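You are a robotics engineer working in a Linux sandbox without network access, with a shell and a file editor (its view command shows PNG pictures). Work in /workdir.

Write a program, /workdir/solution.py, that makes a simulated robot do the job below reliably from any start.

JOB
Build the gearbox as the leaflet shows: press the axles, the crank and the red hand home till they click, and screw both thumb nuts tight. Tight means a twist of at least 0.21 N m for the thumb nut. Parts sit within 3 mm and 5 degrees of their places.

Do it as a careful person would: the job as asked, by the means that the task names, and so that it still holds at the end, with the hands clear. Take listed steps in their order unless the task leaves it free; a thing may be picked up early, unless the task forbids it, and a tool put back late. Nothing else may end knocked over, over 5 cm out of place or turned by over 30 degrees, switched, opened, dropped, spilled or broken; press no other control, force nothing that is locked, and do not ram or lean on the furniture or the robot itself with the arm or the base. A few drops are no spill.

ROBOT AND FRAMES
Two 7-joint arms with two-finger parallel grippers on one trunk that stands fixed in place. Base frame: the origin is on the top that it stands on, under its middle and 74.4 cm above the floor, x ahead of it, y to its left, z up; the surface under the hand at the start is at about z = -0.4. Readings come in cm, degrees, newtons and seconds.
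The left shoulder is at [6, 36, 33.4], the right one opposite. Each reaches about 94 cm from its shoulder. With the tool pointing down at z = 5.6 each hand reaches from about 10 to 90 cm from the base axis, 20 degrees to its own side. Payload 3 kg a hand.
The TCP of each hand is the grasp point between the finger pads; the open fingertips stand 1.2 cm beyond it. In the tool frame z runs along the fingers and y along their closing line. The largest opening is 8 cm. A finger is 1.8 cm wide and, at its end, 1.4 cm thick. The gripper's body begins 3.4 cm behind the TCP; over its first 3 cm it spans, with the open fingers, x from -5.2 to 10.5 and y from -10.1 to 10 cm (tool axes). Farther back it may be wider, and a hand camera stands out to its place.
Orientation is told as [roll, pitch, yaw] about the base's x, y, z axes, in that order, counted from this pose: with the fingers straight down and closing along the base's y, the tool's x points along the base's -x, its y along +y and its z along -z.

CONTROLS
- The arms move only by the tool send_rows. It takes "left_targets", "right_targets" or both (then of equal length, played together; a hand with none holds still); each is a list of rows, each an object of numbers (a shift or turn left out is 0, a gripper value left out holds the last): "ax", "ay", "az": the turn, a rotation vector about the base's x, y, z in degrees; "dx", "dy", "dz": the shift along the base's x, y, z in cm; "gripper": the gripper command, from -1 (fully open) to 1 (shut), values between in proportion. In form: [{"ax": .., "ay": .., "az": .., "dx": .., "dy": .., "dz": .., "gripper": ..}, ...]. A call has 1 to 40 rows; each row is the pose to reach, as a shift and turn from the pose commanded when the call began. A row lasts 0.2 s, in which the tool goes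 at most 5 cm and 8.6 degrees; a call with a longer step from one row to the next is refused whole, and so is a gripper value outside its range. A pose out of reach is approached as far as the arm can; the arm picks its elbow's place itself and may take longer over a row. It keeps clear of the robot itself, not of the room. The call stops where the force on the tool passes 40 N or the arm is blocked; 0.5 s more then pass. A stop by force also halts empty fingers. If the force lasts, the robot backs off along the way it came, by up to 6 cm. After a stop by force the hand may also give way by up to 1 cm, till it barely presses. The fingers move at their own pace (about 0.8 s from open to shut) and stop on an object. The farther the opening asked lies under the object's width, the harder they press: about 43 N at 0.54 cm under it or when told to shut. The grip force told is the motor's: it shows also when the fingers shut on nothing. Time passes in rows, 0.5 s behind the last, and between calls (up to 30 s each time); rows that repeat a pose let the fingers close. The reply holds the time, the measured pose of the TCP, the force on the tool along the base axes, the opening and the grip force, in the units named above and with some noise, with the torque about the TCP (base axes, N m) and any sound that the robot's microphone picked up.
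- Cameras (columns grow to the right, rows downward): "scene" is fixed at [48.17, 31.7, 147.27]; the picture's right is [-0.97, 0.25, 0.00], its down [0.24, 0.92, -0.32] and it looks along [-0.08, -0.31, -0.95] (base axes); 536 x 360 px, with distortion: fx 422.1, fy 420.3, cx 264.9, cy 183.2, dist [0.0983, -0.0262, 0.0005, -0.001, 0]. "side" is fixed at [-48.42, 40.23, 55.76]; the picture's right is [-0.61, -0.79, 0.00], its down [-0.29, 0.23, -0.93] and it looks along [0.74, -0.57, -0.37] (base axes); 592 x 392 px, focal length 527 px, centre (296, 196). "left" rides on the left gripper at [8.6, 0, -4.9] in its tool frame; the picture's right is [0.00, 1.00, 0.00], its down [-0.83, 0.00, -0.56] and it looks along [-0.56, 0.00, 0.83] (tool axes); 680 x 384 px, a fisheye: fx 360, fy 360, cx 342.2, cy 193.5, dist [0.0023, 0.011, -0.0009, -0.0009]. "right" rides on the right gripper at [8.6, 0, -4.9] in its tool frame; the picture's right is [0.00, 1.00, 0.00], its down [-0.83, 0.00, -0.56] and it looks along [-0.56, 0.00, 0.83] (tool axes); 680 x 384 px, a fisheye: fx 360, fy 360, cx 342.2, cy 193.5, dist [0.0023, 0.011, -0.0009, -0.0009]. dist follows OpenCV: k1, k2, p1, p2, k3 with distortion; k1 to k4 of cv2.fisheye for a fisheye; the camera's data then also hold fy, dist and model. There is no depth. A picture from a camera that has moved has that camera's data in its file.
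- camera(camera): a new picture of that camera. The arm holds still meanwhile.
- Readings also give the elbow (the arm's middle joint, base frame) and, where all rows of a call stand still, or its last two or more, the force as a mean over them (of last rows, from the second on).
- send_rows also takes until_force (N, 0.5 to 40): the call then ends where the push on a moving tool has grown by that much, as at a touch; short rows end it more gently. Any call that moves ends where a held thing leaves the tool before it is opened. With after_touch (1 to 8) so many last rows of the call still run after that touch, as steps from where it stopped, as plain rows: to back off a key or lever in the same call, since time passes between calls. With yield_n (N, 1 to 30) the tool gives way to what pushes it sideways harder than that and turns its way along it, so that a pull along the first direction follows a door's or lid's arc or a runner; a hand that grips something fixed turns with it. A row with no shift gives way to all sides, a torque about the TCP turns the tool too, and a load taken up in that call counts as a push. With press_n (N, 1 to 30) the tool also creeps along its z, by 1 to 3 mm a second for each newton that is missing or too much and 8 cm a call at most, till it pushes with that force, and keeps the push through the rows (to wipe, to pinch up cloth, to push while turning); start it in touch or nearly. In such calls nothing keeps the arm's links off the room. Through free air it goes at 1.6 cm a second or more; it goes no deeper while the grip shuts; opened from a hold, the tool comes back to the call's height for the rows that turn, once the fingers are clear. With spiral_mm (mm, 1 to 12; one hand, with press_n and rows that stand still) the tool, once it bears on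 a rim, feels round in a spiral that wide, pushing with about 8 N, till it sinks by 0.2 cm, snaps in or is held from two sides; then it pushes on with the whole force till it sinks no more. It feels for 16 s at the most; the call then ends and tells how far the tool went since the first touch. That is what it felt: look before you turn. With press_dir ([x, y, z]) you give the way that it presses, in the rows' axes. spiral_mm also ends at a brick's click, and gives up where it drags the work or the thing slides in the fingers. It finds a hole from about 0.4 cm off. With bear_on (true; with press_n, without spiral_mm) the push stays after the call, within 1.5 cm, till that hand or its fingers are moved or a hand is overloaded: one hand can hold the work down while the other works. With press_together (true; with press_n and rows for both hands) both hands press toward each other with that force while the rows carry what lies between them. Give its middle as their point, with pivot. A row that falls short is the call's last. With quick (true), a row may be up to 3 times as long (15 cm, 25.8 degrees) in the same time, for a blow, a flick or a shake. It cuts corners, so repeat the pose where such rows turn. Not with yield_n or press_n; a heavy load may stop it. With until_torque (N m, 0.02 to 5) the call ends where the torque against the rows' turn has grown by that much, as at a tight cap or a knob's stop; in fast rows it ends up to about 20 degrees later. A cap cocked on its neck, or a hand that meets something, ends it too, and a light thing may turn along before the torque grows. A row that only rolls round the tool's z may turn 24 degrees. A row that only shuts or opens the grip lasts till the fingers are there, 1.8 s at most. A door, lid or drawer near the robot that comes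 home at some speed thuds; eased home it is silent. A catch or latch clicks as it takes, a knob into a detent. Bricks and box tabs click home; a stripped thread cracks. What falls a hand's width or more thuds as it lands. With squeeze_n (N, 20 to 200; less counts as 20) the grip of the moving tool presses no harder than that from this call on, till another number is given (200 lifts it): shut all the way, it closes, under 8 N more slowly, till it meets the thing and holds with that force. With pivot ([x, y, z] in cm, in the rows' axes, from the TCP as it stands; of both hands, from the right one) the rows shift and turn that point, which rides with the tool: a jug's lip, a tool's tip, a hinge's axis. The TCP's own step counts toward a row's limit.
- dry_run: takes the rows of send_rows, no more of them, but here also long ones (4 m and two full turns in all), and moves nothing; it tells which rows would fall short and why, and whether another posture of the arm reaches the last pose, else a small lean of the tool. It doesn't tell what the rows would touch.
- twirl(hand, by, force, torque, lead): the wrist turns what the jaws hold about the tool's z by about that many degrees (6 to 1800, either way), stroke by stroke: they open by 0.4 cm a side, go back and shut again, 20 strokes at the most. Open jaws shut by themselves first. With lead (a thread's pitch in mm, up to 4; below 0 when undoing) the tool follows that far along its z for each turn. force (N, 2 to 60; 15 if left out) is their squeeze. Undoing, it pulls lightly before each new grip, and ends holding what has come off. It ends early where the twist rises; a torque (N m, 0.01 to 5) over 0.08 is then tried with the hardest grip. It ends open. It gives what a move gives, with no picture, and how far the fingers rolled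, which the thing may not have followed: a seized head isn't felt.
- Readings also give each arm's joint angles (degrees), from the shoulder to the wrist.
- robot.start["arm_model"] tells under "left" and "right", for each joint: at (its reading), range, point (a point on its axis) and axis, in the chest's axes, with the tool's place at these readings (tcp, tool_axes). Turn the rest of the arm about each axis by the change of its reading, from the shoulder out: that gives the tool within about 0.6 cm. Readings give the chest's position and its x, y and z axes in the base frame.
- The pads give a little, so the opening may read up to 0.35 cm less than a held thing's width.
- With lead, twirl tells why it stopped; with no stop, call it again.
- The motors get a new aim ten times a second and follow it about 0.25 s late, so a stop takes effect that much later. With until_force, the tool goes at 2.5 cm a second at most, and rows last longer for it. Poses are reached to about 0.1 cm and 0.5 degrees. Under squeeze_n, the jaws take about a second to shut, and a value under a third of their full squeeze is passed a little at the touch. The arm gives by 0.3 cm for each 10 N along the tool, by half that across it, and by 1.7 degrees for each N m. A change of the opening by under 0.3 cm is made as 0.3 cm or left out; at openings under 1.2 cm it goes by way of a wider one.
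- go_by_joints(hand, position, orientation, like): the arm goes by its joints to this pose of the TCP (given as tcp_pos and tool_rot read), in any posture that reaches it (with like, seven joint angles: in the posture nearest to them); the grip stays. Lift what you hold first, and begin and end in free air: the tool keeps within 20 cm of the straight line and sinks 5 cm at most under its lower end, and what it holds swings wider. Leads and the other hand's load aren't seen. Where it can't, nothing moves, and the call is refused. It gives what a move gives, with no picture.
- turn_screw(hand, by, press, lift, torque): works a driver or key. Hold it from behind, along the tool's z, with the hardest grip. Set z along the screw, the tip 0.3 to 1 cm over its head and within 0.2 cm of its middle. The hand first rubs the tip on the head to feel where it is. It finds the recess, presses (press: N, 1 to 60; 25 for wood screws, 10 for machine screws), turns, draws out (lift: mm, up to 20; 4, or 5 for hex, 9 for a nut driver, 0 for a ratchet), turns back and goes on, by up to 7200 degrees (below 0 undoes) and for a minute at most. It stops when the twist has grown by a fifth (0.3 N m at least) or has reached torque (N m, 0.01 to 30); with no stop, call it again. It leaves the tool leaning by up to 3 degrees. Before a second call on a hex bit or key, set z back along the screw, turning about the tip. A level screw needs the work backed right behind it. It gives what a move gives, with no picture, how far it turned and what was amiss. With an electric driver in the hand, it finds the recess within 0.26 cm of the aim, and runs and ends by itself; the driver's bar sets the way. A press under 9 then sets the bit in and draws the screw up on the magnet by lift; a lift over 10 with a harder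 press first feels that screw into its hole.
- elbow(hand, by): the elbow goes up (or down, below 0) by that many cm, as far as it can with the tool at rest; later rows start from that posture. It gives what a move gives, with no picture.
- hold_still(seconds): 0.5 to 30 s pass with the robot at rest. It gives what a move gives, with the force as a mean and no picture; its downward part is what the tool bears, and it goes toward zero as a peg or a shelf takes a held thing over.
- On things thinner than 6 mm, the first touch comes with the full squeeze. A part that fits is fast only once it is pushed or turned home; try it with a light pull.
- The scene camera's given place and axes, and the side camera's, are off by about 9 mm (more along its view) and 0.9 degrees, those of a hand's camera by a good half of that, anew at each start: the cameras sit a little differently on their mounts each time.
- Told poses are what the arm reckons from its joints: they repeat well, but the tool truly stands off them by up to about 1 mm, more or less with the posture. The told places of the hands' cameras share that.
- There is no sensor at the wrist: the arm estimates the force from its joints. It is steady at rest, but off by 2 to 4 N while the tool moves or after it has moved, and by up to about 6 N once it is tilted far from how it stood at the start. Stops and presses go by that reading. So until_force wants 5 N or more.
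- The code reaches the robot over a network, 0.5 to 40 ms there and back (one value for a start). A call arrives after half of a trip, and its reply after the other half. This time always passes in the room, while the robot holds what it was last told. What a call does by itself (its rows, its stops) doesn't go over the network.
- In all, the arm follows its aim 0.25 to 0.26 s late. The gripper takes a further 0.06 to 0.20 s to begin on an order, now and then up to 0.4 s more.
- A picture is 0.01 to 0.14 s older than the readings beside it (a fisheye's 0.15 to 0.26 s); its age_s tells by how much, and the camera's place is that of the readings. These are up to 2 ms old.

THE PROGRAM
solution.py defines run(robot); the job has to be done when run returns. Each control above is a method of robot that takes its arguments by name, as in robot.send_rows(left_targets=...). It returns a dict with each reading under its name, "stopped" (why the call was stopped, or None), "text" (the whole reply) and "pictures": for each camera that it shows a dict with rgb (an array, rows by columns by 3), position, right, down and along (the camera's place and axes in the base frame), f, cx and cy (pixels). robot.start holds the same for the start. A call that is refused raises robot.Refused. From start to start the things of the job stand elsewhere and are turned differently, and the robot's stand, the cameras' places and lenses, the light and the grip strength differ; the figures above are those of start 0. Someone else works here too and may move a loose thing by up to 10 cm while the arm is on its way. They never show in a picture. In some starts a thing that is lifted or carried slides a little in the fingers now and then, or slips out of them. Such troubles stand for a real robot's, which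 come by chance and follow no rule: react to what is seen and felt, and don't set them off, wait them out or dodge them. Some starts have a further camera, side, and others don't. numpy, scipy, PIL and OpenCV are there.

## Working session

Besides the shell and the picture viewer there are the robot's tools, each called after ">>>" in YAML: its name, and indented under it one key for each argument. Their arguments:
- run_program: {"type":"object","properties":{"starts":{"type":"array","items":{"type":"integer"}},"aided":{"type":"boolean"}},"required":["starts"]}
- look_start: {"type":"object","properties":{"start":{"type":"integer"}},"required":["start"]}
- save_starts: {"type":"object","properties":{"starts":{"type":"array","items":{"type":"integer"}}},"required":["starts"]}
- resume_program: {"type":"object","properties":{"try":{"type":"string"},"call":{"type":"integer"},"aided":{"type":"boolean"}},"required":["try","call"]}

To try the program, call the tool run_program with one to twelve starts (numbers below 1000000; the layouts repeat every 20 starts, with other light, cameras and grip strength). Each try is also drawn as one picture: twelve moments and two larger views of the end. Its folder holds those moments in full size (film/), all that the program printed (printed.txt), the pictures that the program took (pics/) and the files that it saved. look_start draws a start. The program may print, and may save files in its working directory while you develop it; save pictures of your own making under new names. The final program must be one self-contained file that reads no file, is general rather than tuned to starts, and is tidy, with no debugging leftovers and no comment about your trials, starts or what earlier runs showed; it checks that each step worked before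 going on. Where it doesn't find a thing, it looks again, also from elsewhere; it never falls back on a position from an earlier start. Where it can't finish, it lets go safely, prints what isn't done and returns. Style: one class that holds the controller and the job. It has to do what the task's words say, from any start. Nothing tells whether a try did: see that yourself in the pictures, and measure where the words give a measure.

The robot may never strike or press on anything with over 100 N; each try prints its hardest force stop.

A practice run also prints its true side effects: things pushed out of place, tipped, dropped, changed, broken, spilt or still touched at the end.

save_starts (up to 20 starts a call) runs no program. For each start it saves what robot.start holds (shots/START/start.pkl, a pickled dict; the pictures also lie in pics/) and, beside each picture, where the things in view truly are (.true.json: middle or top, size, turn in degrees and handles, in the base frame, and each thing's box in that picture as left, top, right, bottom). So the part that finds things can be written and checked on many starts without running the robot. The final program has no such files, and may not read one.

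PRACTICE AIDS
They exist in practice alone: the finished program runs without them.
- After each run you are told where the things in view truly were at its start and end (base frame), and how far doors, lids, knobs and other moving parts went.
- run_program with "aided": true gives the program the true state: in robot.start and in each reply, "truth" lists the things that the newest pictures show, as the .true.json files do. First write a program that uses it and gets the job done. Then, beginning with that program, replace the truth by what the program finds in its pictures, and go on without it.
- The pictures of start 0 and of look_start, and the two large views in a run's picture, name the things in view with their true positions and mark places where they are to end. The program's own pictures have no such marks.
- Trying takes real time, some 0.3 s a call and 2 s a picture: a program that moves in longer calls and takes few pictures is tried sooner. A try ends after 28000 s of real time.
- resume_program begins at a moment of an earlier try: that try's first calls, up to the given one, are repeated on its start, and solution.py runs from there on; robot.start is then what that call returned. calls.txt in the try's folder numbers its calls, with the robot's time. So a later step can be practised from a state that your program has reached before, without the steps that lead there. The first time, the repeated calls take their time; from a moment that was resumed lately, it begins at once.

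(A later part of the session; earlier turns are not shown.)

```bash
cd /workdir && cat src/24_find.py src/40_survey.py
```

```text
    # ================================================================== finding things
    def shape(self, kind, pose):
        """What shows of a thing: the arms' foot plates hide what stands low in them, and polished sides mirror the table.

        The base shows with all that is built on it; parts without a plain outline only count as a cover.
        """
        low = kind.mirror
        if any((np.abs(pose[:3, 3] - shoulder + (3, 0, 0))[:2] < (13, 10)).all() for shoulder in self.shoulder.values()):
            low = np.clip(self.FOOT_PLATE - pose[2, 3], low, kind.height)
        low = (-99, -99, low if pose[2, 2] > 0.9 else 0)
        shape = {colour: [np.maximum(solid, low) for solid in solids] for colour, solids in kind.shape.items()}
        if kind.colour == "brass" and any(self.on_pin(pose, step) for step in self.steps):
            shape["cover"] = [self.cylinder(0.5, kind.top, kind.top + 5)]
        for part in (part for part in self.parts if part.seat is not None and kind is self.kinds["base"]):
            colour = part.kind.colour if part.name in ("sleeve", "bridge", "ring", "nut") else "cover"
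            shape[colour] = shape.get(colour, []) + [self.apply(part.seat, solid) for solid in self.solids(part.kind.shape)]
        return shape

    def agreement(self, view, shape, pose):
        """How well a silhouette covers a patch of its colours, from 0 to 1, or None if little of it is in sight."""
        corners = self.apply(pose, np.vstack(self.solids(shape, "cover") + shape.get("any", [])))
        middle = (corners.min(0) + corners.max(0)) / 2
        if self.in_sight(view, self.project(view, middle + np.clip(corners - middle, -4, 4))).mean() < 0.6:
            return None
        pixels, camera = self.project(view, corners), np.linalg.inv(pose) @ self.camera(view)
        rim = int(2 + 0.15 * min(*cv2.minAreaRect(pixels.astype(np.float32))[1], 80))
        left, top = np.maximum(pixels.min(0) - rim, 0).astype(int)
        window = np.s_[top:int(pixels[:, 1].max()) + rim, left:int(pixels[:, 0].max()) + rim]
        seen = view.hidden[window] == 0
        areas = {colour: np.zeros(seen.shape, np.uint8) for colour in shape if colour != "any"}
        for colour, area in areas.items():
            for solid in shape[colour]:
                ring = self.outline(view, [solid], camera)[1]
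                cv2.fillPoly(area, [((ring - (left, top)) * 16).astype(np.int32)], 1, shift=4)
        layers = sum(areas.values())
        areas.pop("cover", None)
        beyond = cv2.distanceTransform((layers == 0).astype(np.uint8), cv2.DIST_L2, 3)
        shares = []
        for colour, area in areas.items():
            mask = (self.mask(view, colour)[window] > 0) & seen
            inside = (cv2.erode(area, None) > 0) & seen & (mask | (layers == 1))
            spill = mask[(beyond > 0) & (beyond < rim)].sum() * (not shares)
            if inside.any():
                shares.append(mask[inside].sum() / (inside.sum() + 2 * spill + 1))
            if shares and colour == "steel" and pose[2, 2] < 0.9:
                shares = [np.sqrt(shares[0] * self.glint(view, pose))]
        if "any" in shape:
            rows = self.edges(view, {"any": shape["any"], "cover": self.solids(shape)}, camera, 3)
            shares += [np.sum(np.clip(rows[:, 8], 0, 1) * (np.abs(rows[:, 7]) < 2)) / (len(rows) + 1)][:len(rows)]
        return float(np.mean(shares + shares[:1])) if shares else None

    def glint(self, view, pose):
        """The share of a lying axle's length along which a streak runs that is brighter than both its flanks."""
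        across = np.cross(pose[:3, 2], pose[:3, 3] - self.camera(view)[:3, 3])
        grid = [pose[:3, 3] + along * pose[:3, 2] + aside * across / np.linalg.norm(across)
                for along, aside in product(np.linspace(0.2, 7.2, 30), np.linspace(-0.48, 0.48, 13))]
        light = self.sample(view.tint[..., 2], self.project(view, grid)[None]).reshape(10, 3, 13).mean(1)
        flanks = np.maximum(np.minimum.accumulate(light, 1), np.minimum.accumulate(light[:, ::-1], 1)[:, ::-1])
        return np.minimum((light - flanks).max(1) / 0.15, 1).mean()

    def belief(self, views, kind, pose):
        """How well the better views agree with a thing in a pose; one view alone leaves it in doubt."""
        shares = [self.agreement(view, self.shape(kind, pose), pose) for view in views]
        shares = sorted(share for share in shares if share is not None)
        best = shares[len(shares) // 4:]
        return sum(best) / max(len(best), 1.5)

    def blobs(self, view, kind, rest, support):
        """Place and long direction of each patch that could be a thing resting so on the table or on a block."""
        labels, stats, centres = cv2.connectedComponentsWithStats(self.mask(view, kind.colour) & ~view.hidden)[1:]
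        height = (support[0, -1] if len(support) else self.table) + self.apply(rest, kind.middle)[2]
        places = self.cast(view, np.nan_to_num(centres), height)
        distance = np.linalg.norm(places - self.camera(view)[:3, 3], axis=1)
        size = stats[:, 4] * (distance / view.lens[0, 0]) ** 2 / kind.area
        likely = (stats[:, 4] > 20) & (size > 0.25) & (size < 3.5) & (distance < 70) & self.on_table(places)
        if len(support):
            likely &= self.block_gaps(places * (1, 1, 0), support) < 1.5
        for index in np.flatnonzero(likely[1:]) + 1:
            spots = self.cast(view, cv2.findNonZero((labels == index).astype(np.uint8)), height)
            long_way = np.linalg.svd(spots - spots.mean(0), full_matrices=False)[2][0]
            run = (spots - places[index]) @ long_way
            unseen = (kind.length - np.ptp(run)) / 2
            for slide in (unseen, -unseen) if unseen > 1 else (0,):
                place = places[index] + long_way * ((run.min() + run.max()) / 2 + slide)
                yield distance[index] + 5 * abs(slide), view, place, self.heading(long_way)

    def nearest_views(self, views, place, count):
        seeing = [view for view in views if self.in_sight(view, self.project(view, place))[0]]
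        return sorted(seeing, key=lambda view: np.linalg.norm(view.told[:3, 3] - place))[:count]

    def refit(self, views, kind, pose, reaches, rise=0.0, lean=0.0):
        """A thing's pose fitted to some views; it may also rise and lean by about so much."""
        turn = 20 * (kind.turns > 1 or abs(pose[2, 2]) < 0.999)
        return self.fit(views, self.shape(kind, pose), pose, (1.5, 1.5, rise, lean, lean, turn), reaches)

    def candidates(self, views, name, fallen):
        """Every place where the pictures may show a thing of one kind, with its best pose there."""
        kind, found, blocks = self.kinds[name], [], self.blocks()
        supports = [blocks[:0]] + [block[None] for block in blocks if fallen and block[3:5].min() + block[5] > 1.3]
        for support, rest in product(supports, kind.rests + kind.falls * fallen):
            tried = []
            blobs = (blob for view in views for blob in self.blobs(view, kind, rest, support))
            for _, view, place, long_way in sorted(blobs, key=lambda blob: blob[0]):
                if (sum(self.apart(place, other) < 1.5 for other in tried) > 1 or self.claimed(place, kind, self.parts)
                        or self.claimed(place, kind, [part for part in found if part.belief > 0.88])):
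                    continue
                tried.append(place)
                trials, turns = [], kind.turns if abs(rest[2, 2]) > 0.99 else 8
                for turn in range(turns):
                    pose = self.pose(yaw=long_way + turn * 360 / turns) @ rest
                    pose = self.shifted(pose, place - self.apply(pose, kind.middle))
                    pose = self.refit([view], kind, pose, (14, 7, 4) if kind.area > 5 else (6, 3))
                    trials.append((self.agreement(view, self.shape(kind, pose), pose) or 0, pose))
                near = self.nearest_views(views, place, 6)
                for share, pose in sorted(trials, key=lambda trial: -trial[0])[:1 + turns // 4]:
                    floor = self.apply(pose, kind.corners)[:, 2].min()
                    for reaches, rise, lean in (((9, 6, 4), 0.05, 0), ((20, 14, 9, 6, 4), 1, 20))[:(share > 0.35) * (1 + fallen)]:
                        pose = self.refit(near, kind, pose, reaches, rise, lean)
                        sunk = max(floor - 0.2 - self.apply(pose, kind.corners)[:, 2].min(), 0) * fallen
                        found.append(self.part(name, pose, self.belief(near, kind, pose) - lean / 330 - min(sunk, 0.3)))
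        return found

    def part(self, name, pose, belief):
        return SimpleNamespace(name=name, kind=self.kinds[name], pose=pose, belief=belief, found=pose, seat=None, stuck=False)

    def claimed(self, place, kind, parts):
        """Whether one of some parts accounts for a kind's colour at a place."""
        return any(self.apart(place, self.middle(part)) < max(part.kind.width / 2, 1.4,
                                                              part.kind.height / 2 * np.hypot(*part.pose[:2, 2]))
                   for part in parts if part.kind.colour == kind.colour)

    def middle(self, part):
        return self.apply(self.place_of(part), part.kind.middle)

    # ================================================================== the table
    def chart(self, view):
        """Enters the bare wood that a picture shows into the map of the table."""
        bare = cv2.erode(self.mask(view, "wood"), np.ones((5, 5)))
        pixels = np.argwhere(bare[::3, ::3])[:, ::-1] * 3
        if len(pixels):
            pixels = pixels[self.rays(view, pixels)[:, 2] < -0.45]
        if len(pixels):
            places = self.cast(view, pixels, self.table)
            self.wood[self.cells(places)] = 1
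            self.widen_room(places[:, :2])

    def cells(self, places):
        index = np.clip(np.rint(places[..., :2]).astype(int) + self.MAP, 0, 2 * self.MAP - 1)
        return index[..., 0], index[..., 1]

    def outline_unknown(self):
        """Maps the distance from the wide stretches where no wood was seen; the leaflet stands in one of them."""
        grid = np.dstack(np.mgrid[-self.MAP:self.MAP, -self.MAP:self.MAP])
        covered = (grid @ self.walls[:, :2].T + self.walls[:, 2]).max(-1) < -2
        covered &= cv2.morphologyEx(self.wood, cv2.MORPH_CLOSE, np.ones((3, 3))) == 0
        covered &= (grid[..., 0] > 22) | (np.abs(grid[..., 1]) > 56)
        wide = cv2.distanceTransform(covered.astype(np.uint8), cv2.DIST_L2, 5) > 8
        covered &= cv2.distanceTransform((~wide).astype(np.uint8), cv2.DIST_L2, 5) < 12
        self.margin = (cv2.distanceTransform((~covered).astype(np.uint8), cv2.DIST_L2, 5).clip(0, 99)
                       - cv2.distanceTransform(covered.astype(np.uint8), cv2.DIST_L2, 5))

    def on_table(self, places):
        inside = (places[:, :2] @ self.walls[:, :2].T + self.walls[:, 2]).max(1) < -2
        return inside & (self.margin[self.cells(places)] > 0)

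    # ================================================================== looking round
    def look(self, hand):
        """A picture from a hand, taken once the arm has come to rest."""
        self.call("hold_still", seconds=0.7)
        return self.view(hand, self.robot.camera(camera=hand)["pictures"][hand], self.tool(hand), self.opening(hand))

    def look_from(self, hand, pose):
        """A picture from a pose, or None if the arm does not get there."""
        station = next(self.stations(hand, [SimpleNamespace(way=[pose], opening=self.opening(hand), cost=0)]), None)
        return self.look(hand) if station and self.travel(hand, station.joints) else None

    def inspect(self, place, count, height=14.0):
        """Pictures of a place from just above everything that stands there, each from another side."""
        views, bearings = [], list(range(0, 360, 20))
        for hand in sorted(self.HANDS, key=lambda hand: abs(self.apart(place, self.shoulder[hand]) - 42)):
            while len(views) < count:
                options = []
                for bearing, pitch, (slant, extra) in product(bearings, (0, -20, 25), ((34, 0), (45, 2), (25, 8))):
                    tool = self.pose(yaw=bearing, pitch=pitch) @ self.DOWN
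                    eye = self.apply(tool, self.CAMERA) + (0, 0, self.table + height + extra)
                    spot = place - self.toward(bearing) * (eye[2] - place[2]) * np.tan(np.radians(slant - pitch / 2))
                    tool[:3, 3] = (*(spot - eye)[:2], self.table + height + extra)
                    options.append(SimpleNamespace(way=[tool], opening=8, bearing=bearing, cost=abs(pitch) / 40 + extra / 8))
                try:
                    station = self.go_to(self.stations(hand, options, self.blocks()))
                except self.Setback:
                    break
                views.append(self.look(hand))
                bearings = [bearing for bearing in bearings if abs(self.wrap(bearing - station.bearing)) > 70]
        return views

    def sweep(self, shift=0.0):
        """Pictures of the table all round both arms, from above everything that stands on it."""
        views = []
        for hand in self.HANDS:
            self.park(self.other(hand))
            for bearing, reach, pitch in ((-72, 36, 36), (-40, 34, 40), (-40, 44, 5), (-3, 44, 5), (-3, 34, 40),
                                          (35, 34, 40), (35, 44, 5), (70, 34, 36)):
                bearing = bearing * self.SIDE[hand] + shift
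                place = self.shoulder[hand] * (1, 1, 0) + self.toward(bearing) * reach + (0, 0, 33)
                view = self.look_from(hand, self.pose(place, bearing, pitch) @ self.DOWN)
                if view:
                    self.chart(view)
                    views.append(view)
        self.outline_unknown()
        return views

    def calibrate(self, hand, views, over_base, rise=0.7):
        """Works out how a camera sits on its mount from the fingers in some views and the base in others."""
        fingers = [SimpleNamespace(**{**vars(view), "hidden": view.border}) for view in views]
        mounts = np.array([np.linalg.inv(view.tool) @ view.told for view in views])

        def cameras(values):
            around = [np.linalg.inv(self.nudged(self.base.pose, values[6:])) @ view.told for view in over_base]
            return np.array([*mounts, *around]) @ self.nudged(np.eye(4), values)

        values = self.adjust(fingers + over_base, [self.TIPS] * len(views) + [self.kinds["base"].shape] * len(over_base),
                             cameras, (0.5, 0.5, 0.8, 0.5, 0.5, 0.5, 1, 1, rise, 0.1, 0.1, 2), (40, 25, 14, 8, 4, 3, 2))
        self.seating[hand] = self.nudged(np.eye(4), values)
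        if over_base:
            self.base.pose = self.nudged(self.base.pose, values[6:] * (1, 1, 1, 0, 0, 1))

    def circle_base(self, hand):
        """Pictures of the base from one spot above it, with the wrist turned between them."""
        self.park(self.other(hand))
        line = (self.base.pose[:3, 3] - self.shoulder[hand]) * (1, 1, 0)
        place = self.shoulder[hand] * (1, 1, 0) + self.toward(self.heading(line)) * np.clip(np.hypot(*line[:2]), 36, 68)
        views = [self.look_from(hand, self.pose(place + (0, 0, 16), self.heading(line) + turn * self.SIDE[hand])
                                @ self.DOWN) for turn in (90, 0, -90, -180)]
        return [view for view in views if view]

    def identify(self, views, names, fallen=False, least=0.55):
        """Adds the things of some kinds to the parts, looking closer where in doubt; returns the kinds still short."""
        inspected, doubts = [], [None]
        while doubts and len(inspected) < 12 - 7 * fallen:
            colours = {self.kinds[name].colour for name in names if self.lacking(name)}
            found = [part for name, kind in self.kinds.items() if kind.colour in colours
                     for part in self.candidates(views, name, fallen)]
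            seen, doubts = list(self.parts), []
            for part in sorted(found, key=lambda part: -part.belief):
                if not self.claimed(self.middle(part), part.kind, seen):
                    seen.append(part)
                    close = any(self.apart(self.middle(part), place) < 3 for place in inspected)
                    if part.name in names and self.lacking(part.name) and part.belief > (least if close else 0.75 + fallen):
                        self.parts.append(part)
                    elif part.belief > least - 0.2 and not close:
                        doubts.append(part)
            colours = {self.kinds[name].colour for name in names if self.lacking(name)}
            doubts = {part.kind.colour: self.middle(part) for part in doubts[::-1] if part.kind.colour in colours}
            for place in doubts.values():
                inspected.append(place)
                views = views + self.inspect(place, 3)
        return [name for name in names if self.lacking(name)]

    def lacking(self, name):
        return self.kinds[name].count - sum(part.name == name for part in self.parts)

    def search(self, views, names, fallen):
        """Looks for the things of some kinds in some views and then all over the table; returns the kinds still short."""
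        for shift in (18, -18):
            if not self.identify(views, names, fallen, 0.68 if fallen else 0.55):
                return []
            views = self.sweep(shift)
            if self.base:
                views += self.inspect(self.apply(self.base.pose, (shift / 2, 0, self.PLATE)), 3, 18)
            fallen = fallen or shift < 0
        return self.identify(views, names, fallen)

    def gauge(self, fingers):
        """Calibrates both cameras on the base, whose height is felt, and on some views of the fingers."""
        close = {}
        for hand in self.HANDS[::-1]:
            close[hand], before = self.circle_base(hand), (self.seating[hand], self.base.pose)
            self.calibrate(hand, fingers[hand], close[hand])
            if not self.base_confirmed and any(self.support(view, self.base.kind.shape, self.base.pose) < 0.3
                                               for view in close[hand]):
                self.seating[hand], self.base.pose = before
                raise self.Setback("the base is not where it was", self.base)
        self.table = self.base.pose[2, 3]
        self.table += self.feel(0, self.PLATE)
        for hand in self.HANDS:
            self.base.pose[2, 3] = self.table
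            self.calibrate(hand, fingers[hand], close[hand], 0.02)
        return True

    def survey(self):
        """Maps the table, calibrates the cameras and finds the parts."""
        for hand in self.HANDS:
            self.chart(self.look(hand))
        for hand in self.HANDS:
            self.park(hand)
            self.chart(self.look(hand))
        views = self.sweep()
        own = {hand: [view for view in views if view.hand == hand] for hand in self.HANDS}
        for hand in self.HANDS:
            self.calibrate(hand, own[hand], [])
        if self.search(views, ["base"], False):
            raise self.Setback("the base was not found")
        self.base = self.parts[0]
        self.persist(lambda _: self.gauge({hand: own[hand][:4] for hand in self.HANDS}), self.steps[0])
        self.search(views, [name for name in self.kinds if name not in ("base", "axle")], False)
        for holder, slot in product(self.loose("holder"), self.SLOTS):
            self.parts.append(self.part("axle", holder.pose @ self.pose((slot, 0, 0.6)), holder.belief))
        grid = np.array(list(product(range(-20, 90), range(-100, 101), [self.table])))
        self.wood[self.cells(grid[self.block_gaps(grid, self.blocks()) < 3])] = 1

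    def loose(self, name):
        return [part for part in self.parts if part.name == name and part.seat is None]

    def locate(self, part, guesses=()):
        """Finds a thing again that has slipped or was moved: at some guessed poses, near by, or anywhere."""
        kind, before = part.kind, part.pose
        views = self.inspect(np.r_[self.middle(part)[:2], self.table + 2], 3, 16)
        poses = [self.refit(views, kind, pose, (9, 6, 4)) for pose in (before, *guesses) if views]
        part.belief, part.pose = max(((self.belief(views, kind, pose), pose) for pose in poses),
                                     key=lambda trial: trial[0], default=(1, before))
        if part.belief < 0.55:
            self.parts = [other for other in self.parts if other is not part]
            count = len(self.parts)
            self.search(views, [part.name], True)
            if len(self.parts) == count:
                raise self.Setback(f"the {part.name} is lost")
            part.pose, self.parts[count] = self.parts[count].pose, part
        if part.name == "holder":
            part.pose = part.pose @ self.pose(yaw=180 * (part.pose[:3, 0] @ before[:3, 0] < 0))
            for axle in self.loose("axle"):
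                if self.in_holder(axle.pose, before):
                    axle.pose = part.pose @ np.linalg.inv(before) @ axle.pose

    @staticmethod
    def in_holder(pose, holder):
        return pose[2, 2] > 0.99 and (np.abs((np.linalg.inv(holder) @ pose)[:3, 3]) < (7, 1, 1)).all()

    def holders_of(self, pose):
        return [holder for holder in self.loose("holder") if self.in_holder(pose, holder.pose)]

    def blocks(self, without=None, finished=False):
        """The things on the table as rounded blocks: x, y, yaw, half length, half width, rounding, top.

        One part may be left out, and the gearbox may be taken as finished.
        """
        left_out = without, self.load and self.load.part
        things = [(part.kind, self.place_of(part)) for part in self.parts if all(part is not other for other in left_out)]
        things += [(self.kinds[step.name], self.base.pose @ self.seat(step)) for step in self.steps if finished]
        rows = []
        for kind, pose in things:
            solids = [solid for solids in kind.shape.values() for solid in solids]
            if kind is self.kinds["base"]:
                solids = kind.shape["grey"] + [self.cylinder(0.4, 0, self.STUD_TOP, x) for x in self.STUDS]
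            for solid in solids:
                corners = self.apply(pose, solid)
                centre, size, yaw = cv2.minAreaRect(corners[:, :2].astype(np.float32))
                rounding = min(size) / 2 * (len(solid) > 8 and abs(pose[2, 2]) > 0.9)
                top = corners[:, 2].max() - 0.25 * (min(size) > 3)
                rows.append((*centre, yaw, size[0] / 2 - rounding, size[1] / 2 - rounding, rounding, top))
        return np.reshape(rows, (-1, 7))

    def place_of(self, part):
        return part.pose if part.seat is None else self.base.pose @ part.seat
```

```bash
cd /workdir && cat src/30_kin.py
```

```text
    # ================================================================== geometry
    @staticmethod
    def pose(at=(0, 0, 0), yaw=0.0, pitch=0.0, roll=0.0):
        matrix = np.eye(4)
        matrix[:3, :3] = Rotation.from_euler("xyz", (roll, pitch, yaw), degrees=True).as_matrix()
        matrix[:3, 3] = at
        return matrix

    @staticmethod
    def shifted(pose, by):
        moved = pose.copy()
        moved[:3, 3] += by
        return moved

    @classmethod
    def raised(cls, pose, by):
        return cls.shifted(pose, (0, 0, by))

    @staticmethod
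    def apply(pose, points):
        return np.asarray(points, float) @ pose[:3, :3].T + pose[:3, 3]

    @staticmethod
    def heading(vector):
        return float(np.degrees(np.arctan2(vector[1], vector[0])))

    @staticmethod
    def toward(angle):
        return np.array([np.cos(np.radians(angle)), np.sin(np.radians(angle)), 0.0])

    @staticmethod
    def wrap(angle, period=360.0):
        return (angle + period / 2) % period - period / 2

    @staticmethod
    def apart(first, second):
        """Distance of two places as seen from above."""
        return float(np.hypot(first[0] - second[0], first[1] - second[1]))

    # ================================================================== kinematics
    def frames(self, hand, joints):
        """Frames of the shoulder, the seven links and the tool, for each row of joint readings."""
        angles = np.radians(np.atleast_2d(joints) * self.JOINT_SIGN[hand] + self.JOINT_ZERO)
        chain = [np.tile(self.shifted(np.eye(4), self.shoulder[hand]), (len(angles), 1, 1))]
        for angle, (length, twist, offset) in zip(angles.T, self.LINKS):
            flat = 1 - abs(twist)
            turn = np.tile(np.eye(4), (len(angles), 1, 1))
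            turn[:, 0, 0] = turn[:, 1, 1] = np.cos(angle)
            turn[:, 1, 0], turn[:, 0, 1], turn[:, 2, 3] = np.sin(angle), -np.sin(angle), offset
            link = np.array([[1, 0, 0, length], [0, flat, -twist, 0], [0, twist, flat, 0], [0, 0, 0, 1]])
            chain.append(chain[-1] @ link @ turn)
        chain.append(chain[-1] @ self.raised(np.diag([-1.0, -1, 1, 1]), self.TOOL_LENGTH))
        return np.stack(chain, 1)

    def postures(self, hand, tool):
        """All postures for a tool pose, by branch and by the swing of the wrist about the tool's axis.

        Returns their joint readings (NaN where there is none) and their swings; 0 is the plain posture.
        """
        upper, bend, fore, crook = self.LINKS[2][2], self.LINKS[3][0], self.LINKS[4][2], self.LINKS[6][0]
        axis = tool[:3, 2]
        line = tool[:3, 3] - self.TOOL_LENGTH * axis - self.shoulder[hand]
        plain = np.cross(axis, (-line[1], line[0], 0))
        plain /= np.linalg.norm(plain)
        swing = np.radians(np.arange(-180, 180, 5))[:, None]
        x6 = np.cos(swing) * plain + np.sin(swing) * np.cross(axis, plain)
        wrist = line - crook * x6
        first, second = np.hypot(upper, bend), np.hypot(fore, bend)

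        def dot(a, b):
            return (a * b).sum(-1, keepdims=True)

        found = []
        with np.errstate(invalid="ignore"):
            q4 = (np.arccos((first ** 2 + second ** 2 - dot(wrist, wrist)) / (2 * first * second))
                  - np.pi - np.arctan2(bend, upper) - np.arctan2(bend, fore))
            across = upper * np.sin(q4) + bend * np.cos(q4) - bend
            along = upper * np.cos(q4) - bend * np.sin(q4) + fore
            out, up = dot(wrist, x6), -dot(wrist, axis)
            q7 = np.arctan2(dot(x6, tool[:3, 1]), -dot(x6, tool[:3, 0]))
            for flip, mirror in product((1, -1), repeat=2):
                q6 = (np.arctan2(out, up) + flip * np.arccos(along / np.hypot(out, up))) % (2 * np.pi)
                y4, x5 = np.sin(q6) * x6 - np.cos(q6) * axis, np.cos(q6) * x6 + np.sin(q6) * axis
                x4 = (wrist - along * y4) / across
                q5 = np.arctan2(-dot(x5, np.cross(x4, y4)), dot(x5, x4))
                x3, z3 = np.cos(q4) * x4 - np.sin(q4) * y4, np.sin(q4) * x4 + np.cos(q4) * y4
                q1, q2 = np.arctan2(mirror * z3[:, 1:2], mirror * z3[:, :1]), mirror * np.arccos(z3[:, 2:])
                y2 = np.hstack([-np.sin(q1), np.cos(q1), 0 * q1])
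                q3 = np.arctan2(dot(x3, y2), dot(x3, np.cross(y2, z3)))
                found.append(np.hstack([q1, q2, q3, q4, q5, q6, q7]))
        joints = (np.degrees(np.vstack(found)) - self.JOINT_ZERO) * self.JOINT_SIGN[hand]
        middle = self.limits[hand][6].mean()
        joints[:, 6] = middle + self.wrap(joints[:, 6] - middle)
        return joints, np.tile(np.degrees(swing[:, 0]), 4)

    def slack(self, hand, joints):
        """How far each joint is from its nearer end."""
        return np.minimum(joints - self.limits[hand][:, 0], self.limits[hand][:, 1] - joints)

    def joints(self, hand):
        return np.array(self.state[f"{hand}_joint angles"], float)

    def tool(self, hand):
        return self.pose(self.state[f"{hand}_tcp_pos"], *self.state[f"{hand}_tool_rot"][::-1]) @ self.DOWN

    def opening(self, hand):
        return float(self.state[f"{hand}_opening"])

    def force(self, hand):
        return np.array(self.state[f"{hand}_ft_force"], float)

    def other(self, hand):
        return self.HANDS[hand == self.HANDS[0]]

    # ================================================================== collision checks
    def tool_balls(self, tools, opening, load=()):
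        """Balls over the gripper, its fingers and its load, for each tool pose."""
        finger = np.array([(-0.3, 0.7, 0.45, 0.75), (0.3, 0.7, 0.45, 0.75), (0, 1.0, -0.7, 1.0), (0, 1.7, -2.4, 1.2)])
        finger[:, 1] += opening / 2
        local = np.vstack([self.PALM, finger, finger * (1, -1, 1, 1), np.reshape(load, (-1, 4))])
        centres = np.einsum("nij,bj->nbi", tools[:, :3, :3], local[:, :3]) + tools[:, None, :3, 3]
        return centres, local[:, 3]

    def arm_balls(self, frames):
        links = frames[:, self.ARM[:, 0].astype(int)]
        return np.einsum("nbij,bj->nbi", links[..., :3, :3], self.ARM[:, 1:4]) + links[..., :3, 3], self.ARM[:, 4]

    def robot_balls(self, hand, joints):
        """Rows of centre and radius that cover an arm in one posture, with room to spare round what moves."""
        frames = self.frames(hand, joints)
        (arm, arm_radii), (tool, tool_radii) = self.arm_balls(frames), self.tool_balls(frames[:, -1], 8.0)
        return np.vstack([np.c_[arm[0], arm_radii + 1.2 * (self.ARM[:, 0] > 0)], np.c_[tool[0], tool_radii + 1.2]])

    @staticmethod
    def ball_gap(centres, radii, others, other_radii):
        offsets = centres[:, :, None] - others[..., None, :, :]
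        return (np.sqrt(np.einsum("...i,...i", offsets, offsets)) - radii[:, None] - other_radii).min((1, 2))

    @staticmethod
    def block_gaps(points, blocks):
        x, y, yaw, half_length, half_width, rounding, top = blocks.T
        dx, dy = points[:, :1] - x, points[:, 1:2] - y
        cos, sin = np.cos(np.radians(yaw)), np.sin(np.radians(yaw))
        beside = np.hypot(np.maximum(np.abs(dx * cos + dy * sin) - half_length, 0),
                          np.maximum(np.abs(dy * cos - dx * sin) - half_width, 0)) - rounding
        return np.hypot(np.maximum(beside, 0), np.maximum(points[:, 2:] - top, 0)).min(1, initial=99)

    def room_gap(self, centres, radii, blocks):
        """Least distance of each set of balls from the table, the walls, the leaflet and the things."""
        height = centres[..., 2] - self.table
        feet = centres[..., :2] - self.LEAN * height[..., None] * self.backward
        leaflet = np.maximum(0.93 * self.margin[self.cells(feet)] - 0.7 - 0.05 * height, height - self.LEAFLET_TOP)
        gaps = np.min([height + 0.3, leaflet, -(centres[..., :2] @ self.walls[:, :2].T + self.walls[:, 2]).max(-1)], 0)
        if len(blocks):
            low = centres[..., 2] - radii < blocks[:, -1].max() + 4
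            gaps[low] = np.minimum(gaps[low], self.block_gaps(centres[low], blocks))
        return (gaps - radii).min(1)

    def clearance(self, hand, joints, scene, opening, load=()):
        """Room to spare in each posture: below zero something would be touched."""
        frames = self.frames(hand, joints)
        arm, arm_radii = self.arm_balls(frames)
        tool, tool_radii = self.tool_balls(frames[:, -1], opening, load)
        link = self.ARM[:, 0]
        trunk, outer, wrist = link <= 2, link >= 3, link >= 5
        radius, bottom, top = self.DRUM
        beside = np.min([np.linalg.norm(tool[..., :2] - shoulder[:2], axis=2) for shoulder in self.shoulder.values()], 0)
        other, mast = ((balls[:, :3], balls[:, 3]) for balls in (scene.balls, self.MAST))
        return np.min([
            (np.max([beside - radius, bottom - tool[..., 2], tool[..., 2] - top], 0) - tool_radii).min(1) * 2,
            self.room_gap(tool, tool_radii, scene.blocks) - 0.2,
            self.room_gap(arm[:, outer], arm_radii[outer], scene.blocks) - 1.5,
            self.ball_gap(tool, tool_radii, arm[:, trunk], arm_radii[trunk]) - 1.6,
            self.ball_gap(arm[:, wrist], arm_radii[wrist], arm[:, trunk], arm_radii[trunk]) - 2.0,
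            self.ball_gap(tool, tool_radii, *other) - 1.6,
            self.ball_gap(arm[:, outer], arm_radii[outer], *other) - 2.3,
            self.ball_gap(tool, tool_radii, *mast) + 0.3,
            self.ball_gap(arm[:, outer], arm_radii[outer], *mast) - 1.0], 0)

    def scene(self, hand, blocks=None):
        """What an arm has to keep clear of: the things and the other arm, or some blocks and that arm parked."""
        other = self.other(hand)
        if blocks is None:
            return SimpleNamespace(balls=self.robot_balls(other, self.joints(other)), blocks=self.blocks())
        return SimpleNamespace(balls=self.robot_balls(other, self.rest_posture(other)), blocks=blocks)

    def widen_room(self, places):
        """The room is convex, so everything between places known to be free is free too."""
        points = np.vstack([self.free, places])
        hull = ConvexHull(points)
        self.free = points[hull.vertices]
        self.walls = hull.equations - (0, 0, 2.0)
        lengths = np.linalg.norm(points[hull.simplices[:, 0]] - points[hull.simplices[:, 1]], axis=1)
        self.backward = self.walls[(lengths * (self.walls[:, 0] > 0.7)).argmax(), :2]

    # ================================================================== planning
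    def rest_posture(self, hand):
        """The arm drawn in and up, and turned as far away from the other as the walls allow."""
        postures = np.array([(inward, -30, 0, 90, 0, 130, 0) for inward in range(-40, 41, 10)], float)
        room = self.room_gap(*self.tool_balls(self.frames(hand, postures)[:, -1], 8.0), ())
        return postures[np.minimum(room, 3).argmax()]

    def usable(self, hand, joints):
        """Which postures keep away from the joints' ends, from a stretched elbow and from a flipped wrist."""
        return (self.slack(hand, joints).min(1) > 1.5) & (joints[:, 3] > 38) & (np.abs(joints[:, 4]) < 110)

    def nearest_posture(self, hand, tool, like):
        joints = self.postures(hand, tool)[0]
        joints = joints[self.usable(hand, joints)]
        return joints[np.abs(joints - like).sum(1).argmin()] if len(joints) else None

    def trace(self, hand, joints, tools, scene, opening):
        """The postures in which an arm follows some tool poses, as far as it can."""
        postures = [joints]
        for tool in tools:
            joints = self.nearest_posture(hand, tool, joints)
            if (joints is None or np.abs(joints - postures[-1]).max() > 35
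                    or self.clearance(hand, joints, scene, opening)[0] < 0):
                break
            postures.append(joints)
        return postures[1:]

    def stations(self, hand, options, blocks=None):
        """Yields those options whose short way the tool can follow, the easiest first.

        Each gets its hand, the posture at the head of its way, and a cost for strain and tight room.
        """
        rated, scene, done = [], self.scene(hand, blocks), set()
        fixed = np.vstack([scene.balls + (0, 0, 0, 1.8), self.MAST])
        for option in options:
            centres, radii = self.tool_balls(np.array(option.way), option.opening)
            if self.room_gap(centres, radii, scene.blocks).min() < 0.2:
                continue
            room = min((self.block_gaps(centres[-1], scene.blocks) - radii).min(),
                       self.ball_gap(centres, radii, fixed[:, :3], fixed[:, 3]).min() / 6)
            joints, swing = self.postures(hand, option.way[-1])
            strain = (np.minimum(np.abs(swing) / 20, 2.5) + np.abs(joints[:, 2]) / 120
                      + np.maximum(1 - self.slack(hand, joints) / (12, 12, 12, 5, 12, 8, 25), 0).sum(1)
                      + np.maximum(65 - joints[:, 3], 0) / 20 + 1.5 * np.clip(1 - room, 0, 1)
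                      + sum(np.maximum(1.5 - np.abs(joints - barred).max(1) / 30, 0) for barred in self.barred[hand]))
            cost = option.cost + strain + np.abs(joints - self.joints(hand)).max(1) / 900
            order = np.flatnonzero(self.usable(hand, joints) & (strain < self.MOST_STRAIN))
            order = order[cost[order].argsort()]
            rated += [(cost[order[rank]], option, joints[order[rank]]) for rank in (0, 1, 4, 7, 12) if rank < len(order)]
        for cost, option, joints in sorted(rated, key=lambda row: row[0]):
            postures = [] if id(option) in done else self.trace(hand, joints, option.way[::-1], scene, option.opening)
            if len(postures) == len(option.way):
                done.add(id(option))
                yield SimpleNamespace(**{**vars(option), "hand": hand, "joints": postures[-1], "cost": cost})

    def route(self, hand, goal):
        """Postures that lead to the goal by straight joint moves without touching anything, or None."""
        start, scene, opening = self.joints(hand), self.scene(hand), self.opening(hand)
        load = self.load.balls if self.carries(hand) else ()
        nodes = [start, goal]
        for end in (start, goal):
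            tool = self.frames(hand, end)[0, -1]
            facing = self.heading(tool[:3, 3] - self.shoulder[hand])
            for (lean, fold), spin in product(((-8, 140), (-5, 115), (-30, 140), (20, 105), (3, 143), (12, 128)),
                                              (start[6], goal[6])):
                nodes.append([-self.SIDE[hand] * facing, lean, 0, fold, 0, 180 - lean - fold, spin])
            for out, up in product((-10, 0, 6, 12), (0, 7, 14)):
                near = self.nearest_posture(hand, self.shifted(tool, self.toward(facing) * out + (0, 0, up)), end)
                if near is not None and (out or up):
                    nodes.append(near)
        mix = self.random.random((120, 1))
        nodes = np.vstack([nodes, start + mix * (goal - start) + self.random.normal(0, 22, (120, 7))])
        room = self.clearance(hand, nodes, scene, opening, load)
        keep = (room > 1.0) & (self.slack(hand, nodes).min(1) > 2) & (nodes[:, 3] > 35)
        keep[:2] = True
        nodes, room = nodes[keep], room[keep]
        length = np.linalg.norm((nodes[:, None] - nodes) * (1, 1, 0.7, 0.8, 0.4, 0.4, 0.2), axis=2) + 15
        length[:, 2:] += 10 * np.maximum(3 - room[2:], 0)
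        if len(load):
            length += 3 * np.maximum(self.frames(hand, nodes)[:, -1, 2, 3] - 18, 0)
        cleared = set()
        for _ in range(400):
            before = dijkstra(length, indices=0, return_predecessors=True)[1]
            if before[1] < 0:
                break
            path = [1]
            while path[0]:
                path.insert(0, before[path[0]])
            for a, b in zip(path, path[1:]):
                if (a, b) not in cleared:
                    share = np.linspace(0, 1, int(length[a, b] / 2))
                    wanted = np.minimum(np.minimum(room[a] + 2 * share, room[b] + 2 * (1 - share)) - 0.4, 1.5)
                    between = nodes[a] + share[:, None] * (nodes[b] - nodes[a])
                    if (self.clearance(hand, between, scene, opening, load) < wanted).any():
                        length[a, b] = 0
                        break
                    cleared.add((a, b))
            else:
                return nodes[path[1:]]
        return None

    # ================================================================== moves
    def call(self, control, **arguments):
        """Runs one of the robot's controls, keeps its readings, listens for a click and watches a carried part."""
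        self.state = getattr(self.robot, control)(**arguments)
        self.clicked |= bool(re.search("snap|click", str(self.state.get("heard"))))
        if self.load:
            hand, part = self.load.hand, self.load.part
            if abs(self.opening(hand) - self.load.width) > 0.4:
                self.aim[hand], self.load.width = self.tool(hand), self.opening(hand)
                self.load = self.load if self.squeezes(hand) else None
                raise self.Setback(f"the {part.name} slipped", part)
            if self.squeezes(hand):
                part.pose = self.tool(hand) @ self.load.held

    def squeezes(self, hand):
        return self.opening(hand) > 0.3 and self.state[f"{hand}_finger_force"] > 5

    def carries(self, hand):
        return bool(self.load) and self.load.hand == hand

    def go_to(self, stations):
        """Takes an arm to the first of some stations that it gets to, with the other arm out of the way."""
        for station in islice(stations, 4):
            hand = station.hand
            if not self.carries(hand) and abs(self.opening(hand) - station.opening) > 0.15:
                self.grip(hand, station.opening)
            self.park(self.other(hand))
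            if self.travel(hand, station.joints):
                return station
            self.barred[hand].append(station.joints)
        raise self.Setback("the arm did not get there")

    def travel(self, hand, goal):
        """Takes an arm to a posture through free air; tells whether it got there."""
        if np.abs(goal - self.joints(hand)).max() < 0.3:
            return True
        route = self.route(hand, goal)
        for posture in () if route is None else route:
            before = self.joints(hand)
            if not self.swing(hand, posture):
                self.swing(hand, before)
                return False
        return route is not None

    def swing(self, hand, posture, halvings=3):
        """One straight joint move, made in halves if the tool's path bulges or sags, or is long under a load."""
        start = self.joints(hand)
        tools = self.frames(hand, np.linspace(start, posture, 11))[:, -1]
        path, tool = tools[:, :3, 3], tools[-1]
        bulge = np.linalg.norm(path - np.linspace(path[0], path[-1], 11), axis=1).max()
        if halvings and (bulge > 16 or path[:, 2].min() < path[[0, -1], 2].min() - 3.5
                         or self.carries(hand) and self.apart(path[0], path[-1]) > 25):
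            return all(self.swing(hand, stop, halvings - 1) for stop in ((start + posture) / 2, posture))
        turn = Rotation.from_matrix((tool @ self.DOWN)[:3, :3]).as_euler("xyz", degrees=True)
        try:
            self.call("go_by_joints", hand=hand, position=tool[:3, 3].tolist(), orientation=turn.tolist(),
                      like=posture.tolist())
        except self.robot.Refused:
            count = int(np.abs(posture - start).sum() / 3) + 2
            tools = self.frames(hand, np.linspace(start, posture, count))[1:, -1]
            return all(self.follow(hand, tools[first:first + 40]) for first in range(0, len(tools), 40))
        return self.arrived(hand, tool)

    def arrived(self, hand, goal):
        """Whether the last move reached its goal; notes the pose from which the next rows count."""
        miss = np.linalg.norm(self.tool(hand)[:3, 3] - goal[:3, 3])
        give = self.GIVE * np.linalg.norm(self.force(hand))
        there = not self.state["stopped"] and miss < 0.3 + 1.5 * give
        self.aim[hand] = goal if there else self.tool(hand)
        return there

    def park(self, hand):
        posture = self.rest_posture(hand)
        return np.abs(self.joints(hand) - posture).max() < 5 or self.travel(hand, posture)

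    @staticmethod
    def difference(goal, start):
        """The shift and the turn that lead from one pose to another."""
        turn = Rotation.from_matrix(goal[:3, :3] @ start[:3, :3].T).as_rotvec(degrees=True)
        return np.r_[goal[:3, 3] - start[:3, 3], turn]

    def rows(self, hand, poses):
        ways = (self.difference(pose, self.aim[hand]).tolist() for pose in poses)
        return {f"{hand}_targets": [dict(zip(("dx", "dy", "dz", "ax", "ay", "az"), way)) for way in ways]}

    def follow(self, hand, poses, **options):
        """Leads the tool through some poses, one for each row; tells whether it got to the last."""
        self.call("send_rows", **self.rows(hand, poses), **options)
        return self.arrived(hand, poses[-1])

    def move(self, hand, goal, pace=2.5, **options):
        """Moves the tool straight to a pose, so far in each row; tells whether it got there."""
        start, way = self.aim[hand], self.difference(goal, self.aim[hand])
        count = int(np.clip(np.ceil(max(np.linalg.norm(way[:3]) / pace, np.linalg.norm(way[3:]) / 8)), 1, 40))
        there = self.follow(hand, [self.nudged(start, way * (row + 1) / count) for row in range(count)], **options)
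        if "on the row's line" in (self.state["stopped"] or ""):
            gone = self.difference(self.tool(hand), start)[:3] @ way[:3] / max(way[:3] @ way[:3], 1e-4)
            self.aim[hand] = self.nudged(start, way * np.clip(gone, 0, 1))
        return there

    def above(self, hand, pose):
        return self.tool(hand)[2, 3] - pose[2, 3]

    def lower(self, hand, goal, pace, force=7):
        """Goes down to a pose, unless a touch stops the tool twice at one height; returns how far over it that is."""
        last = np.inf
        for _ in range(8):
            if self.move(hand, goal, pace, until_force=force) or self.above(hand, goal) > last - 0.1:
                break
            last = self.above(hand, goal)
            self.move(hand, self.raised(goal, last + 0.25))
        return self.above(hand, goal)

    def grip(self, hand, opening, **options):
        self.call("send_rows", **{f"{hand}_targets": [{"gripper": float(np.clip(1 - opening / 4, -1, 1))}]}, **options)
```

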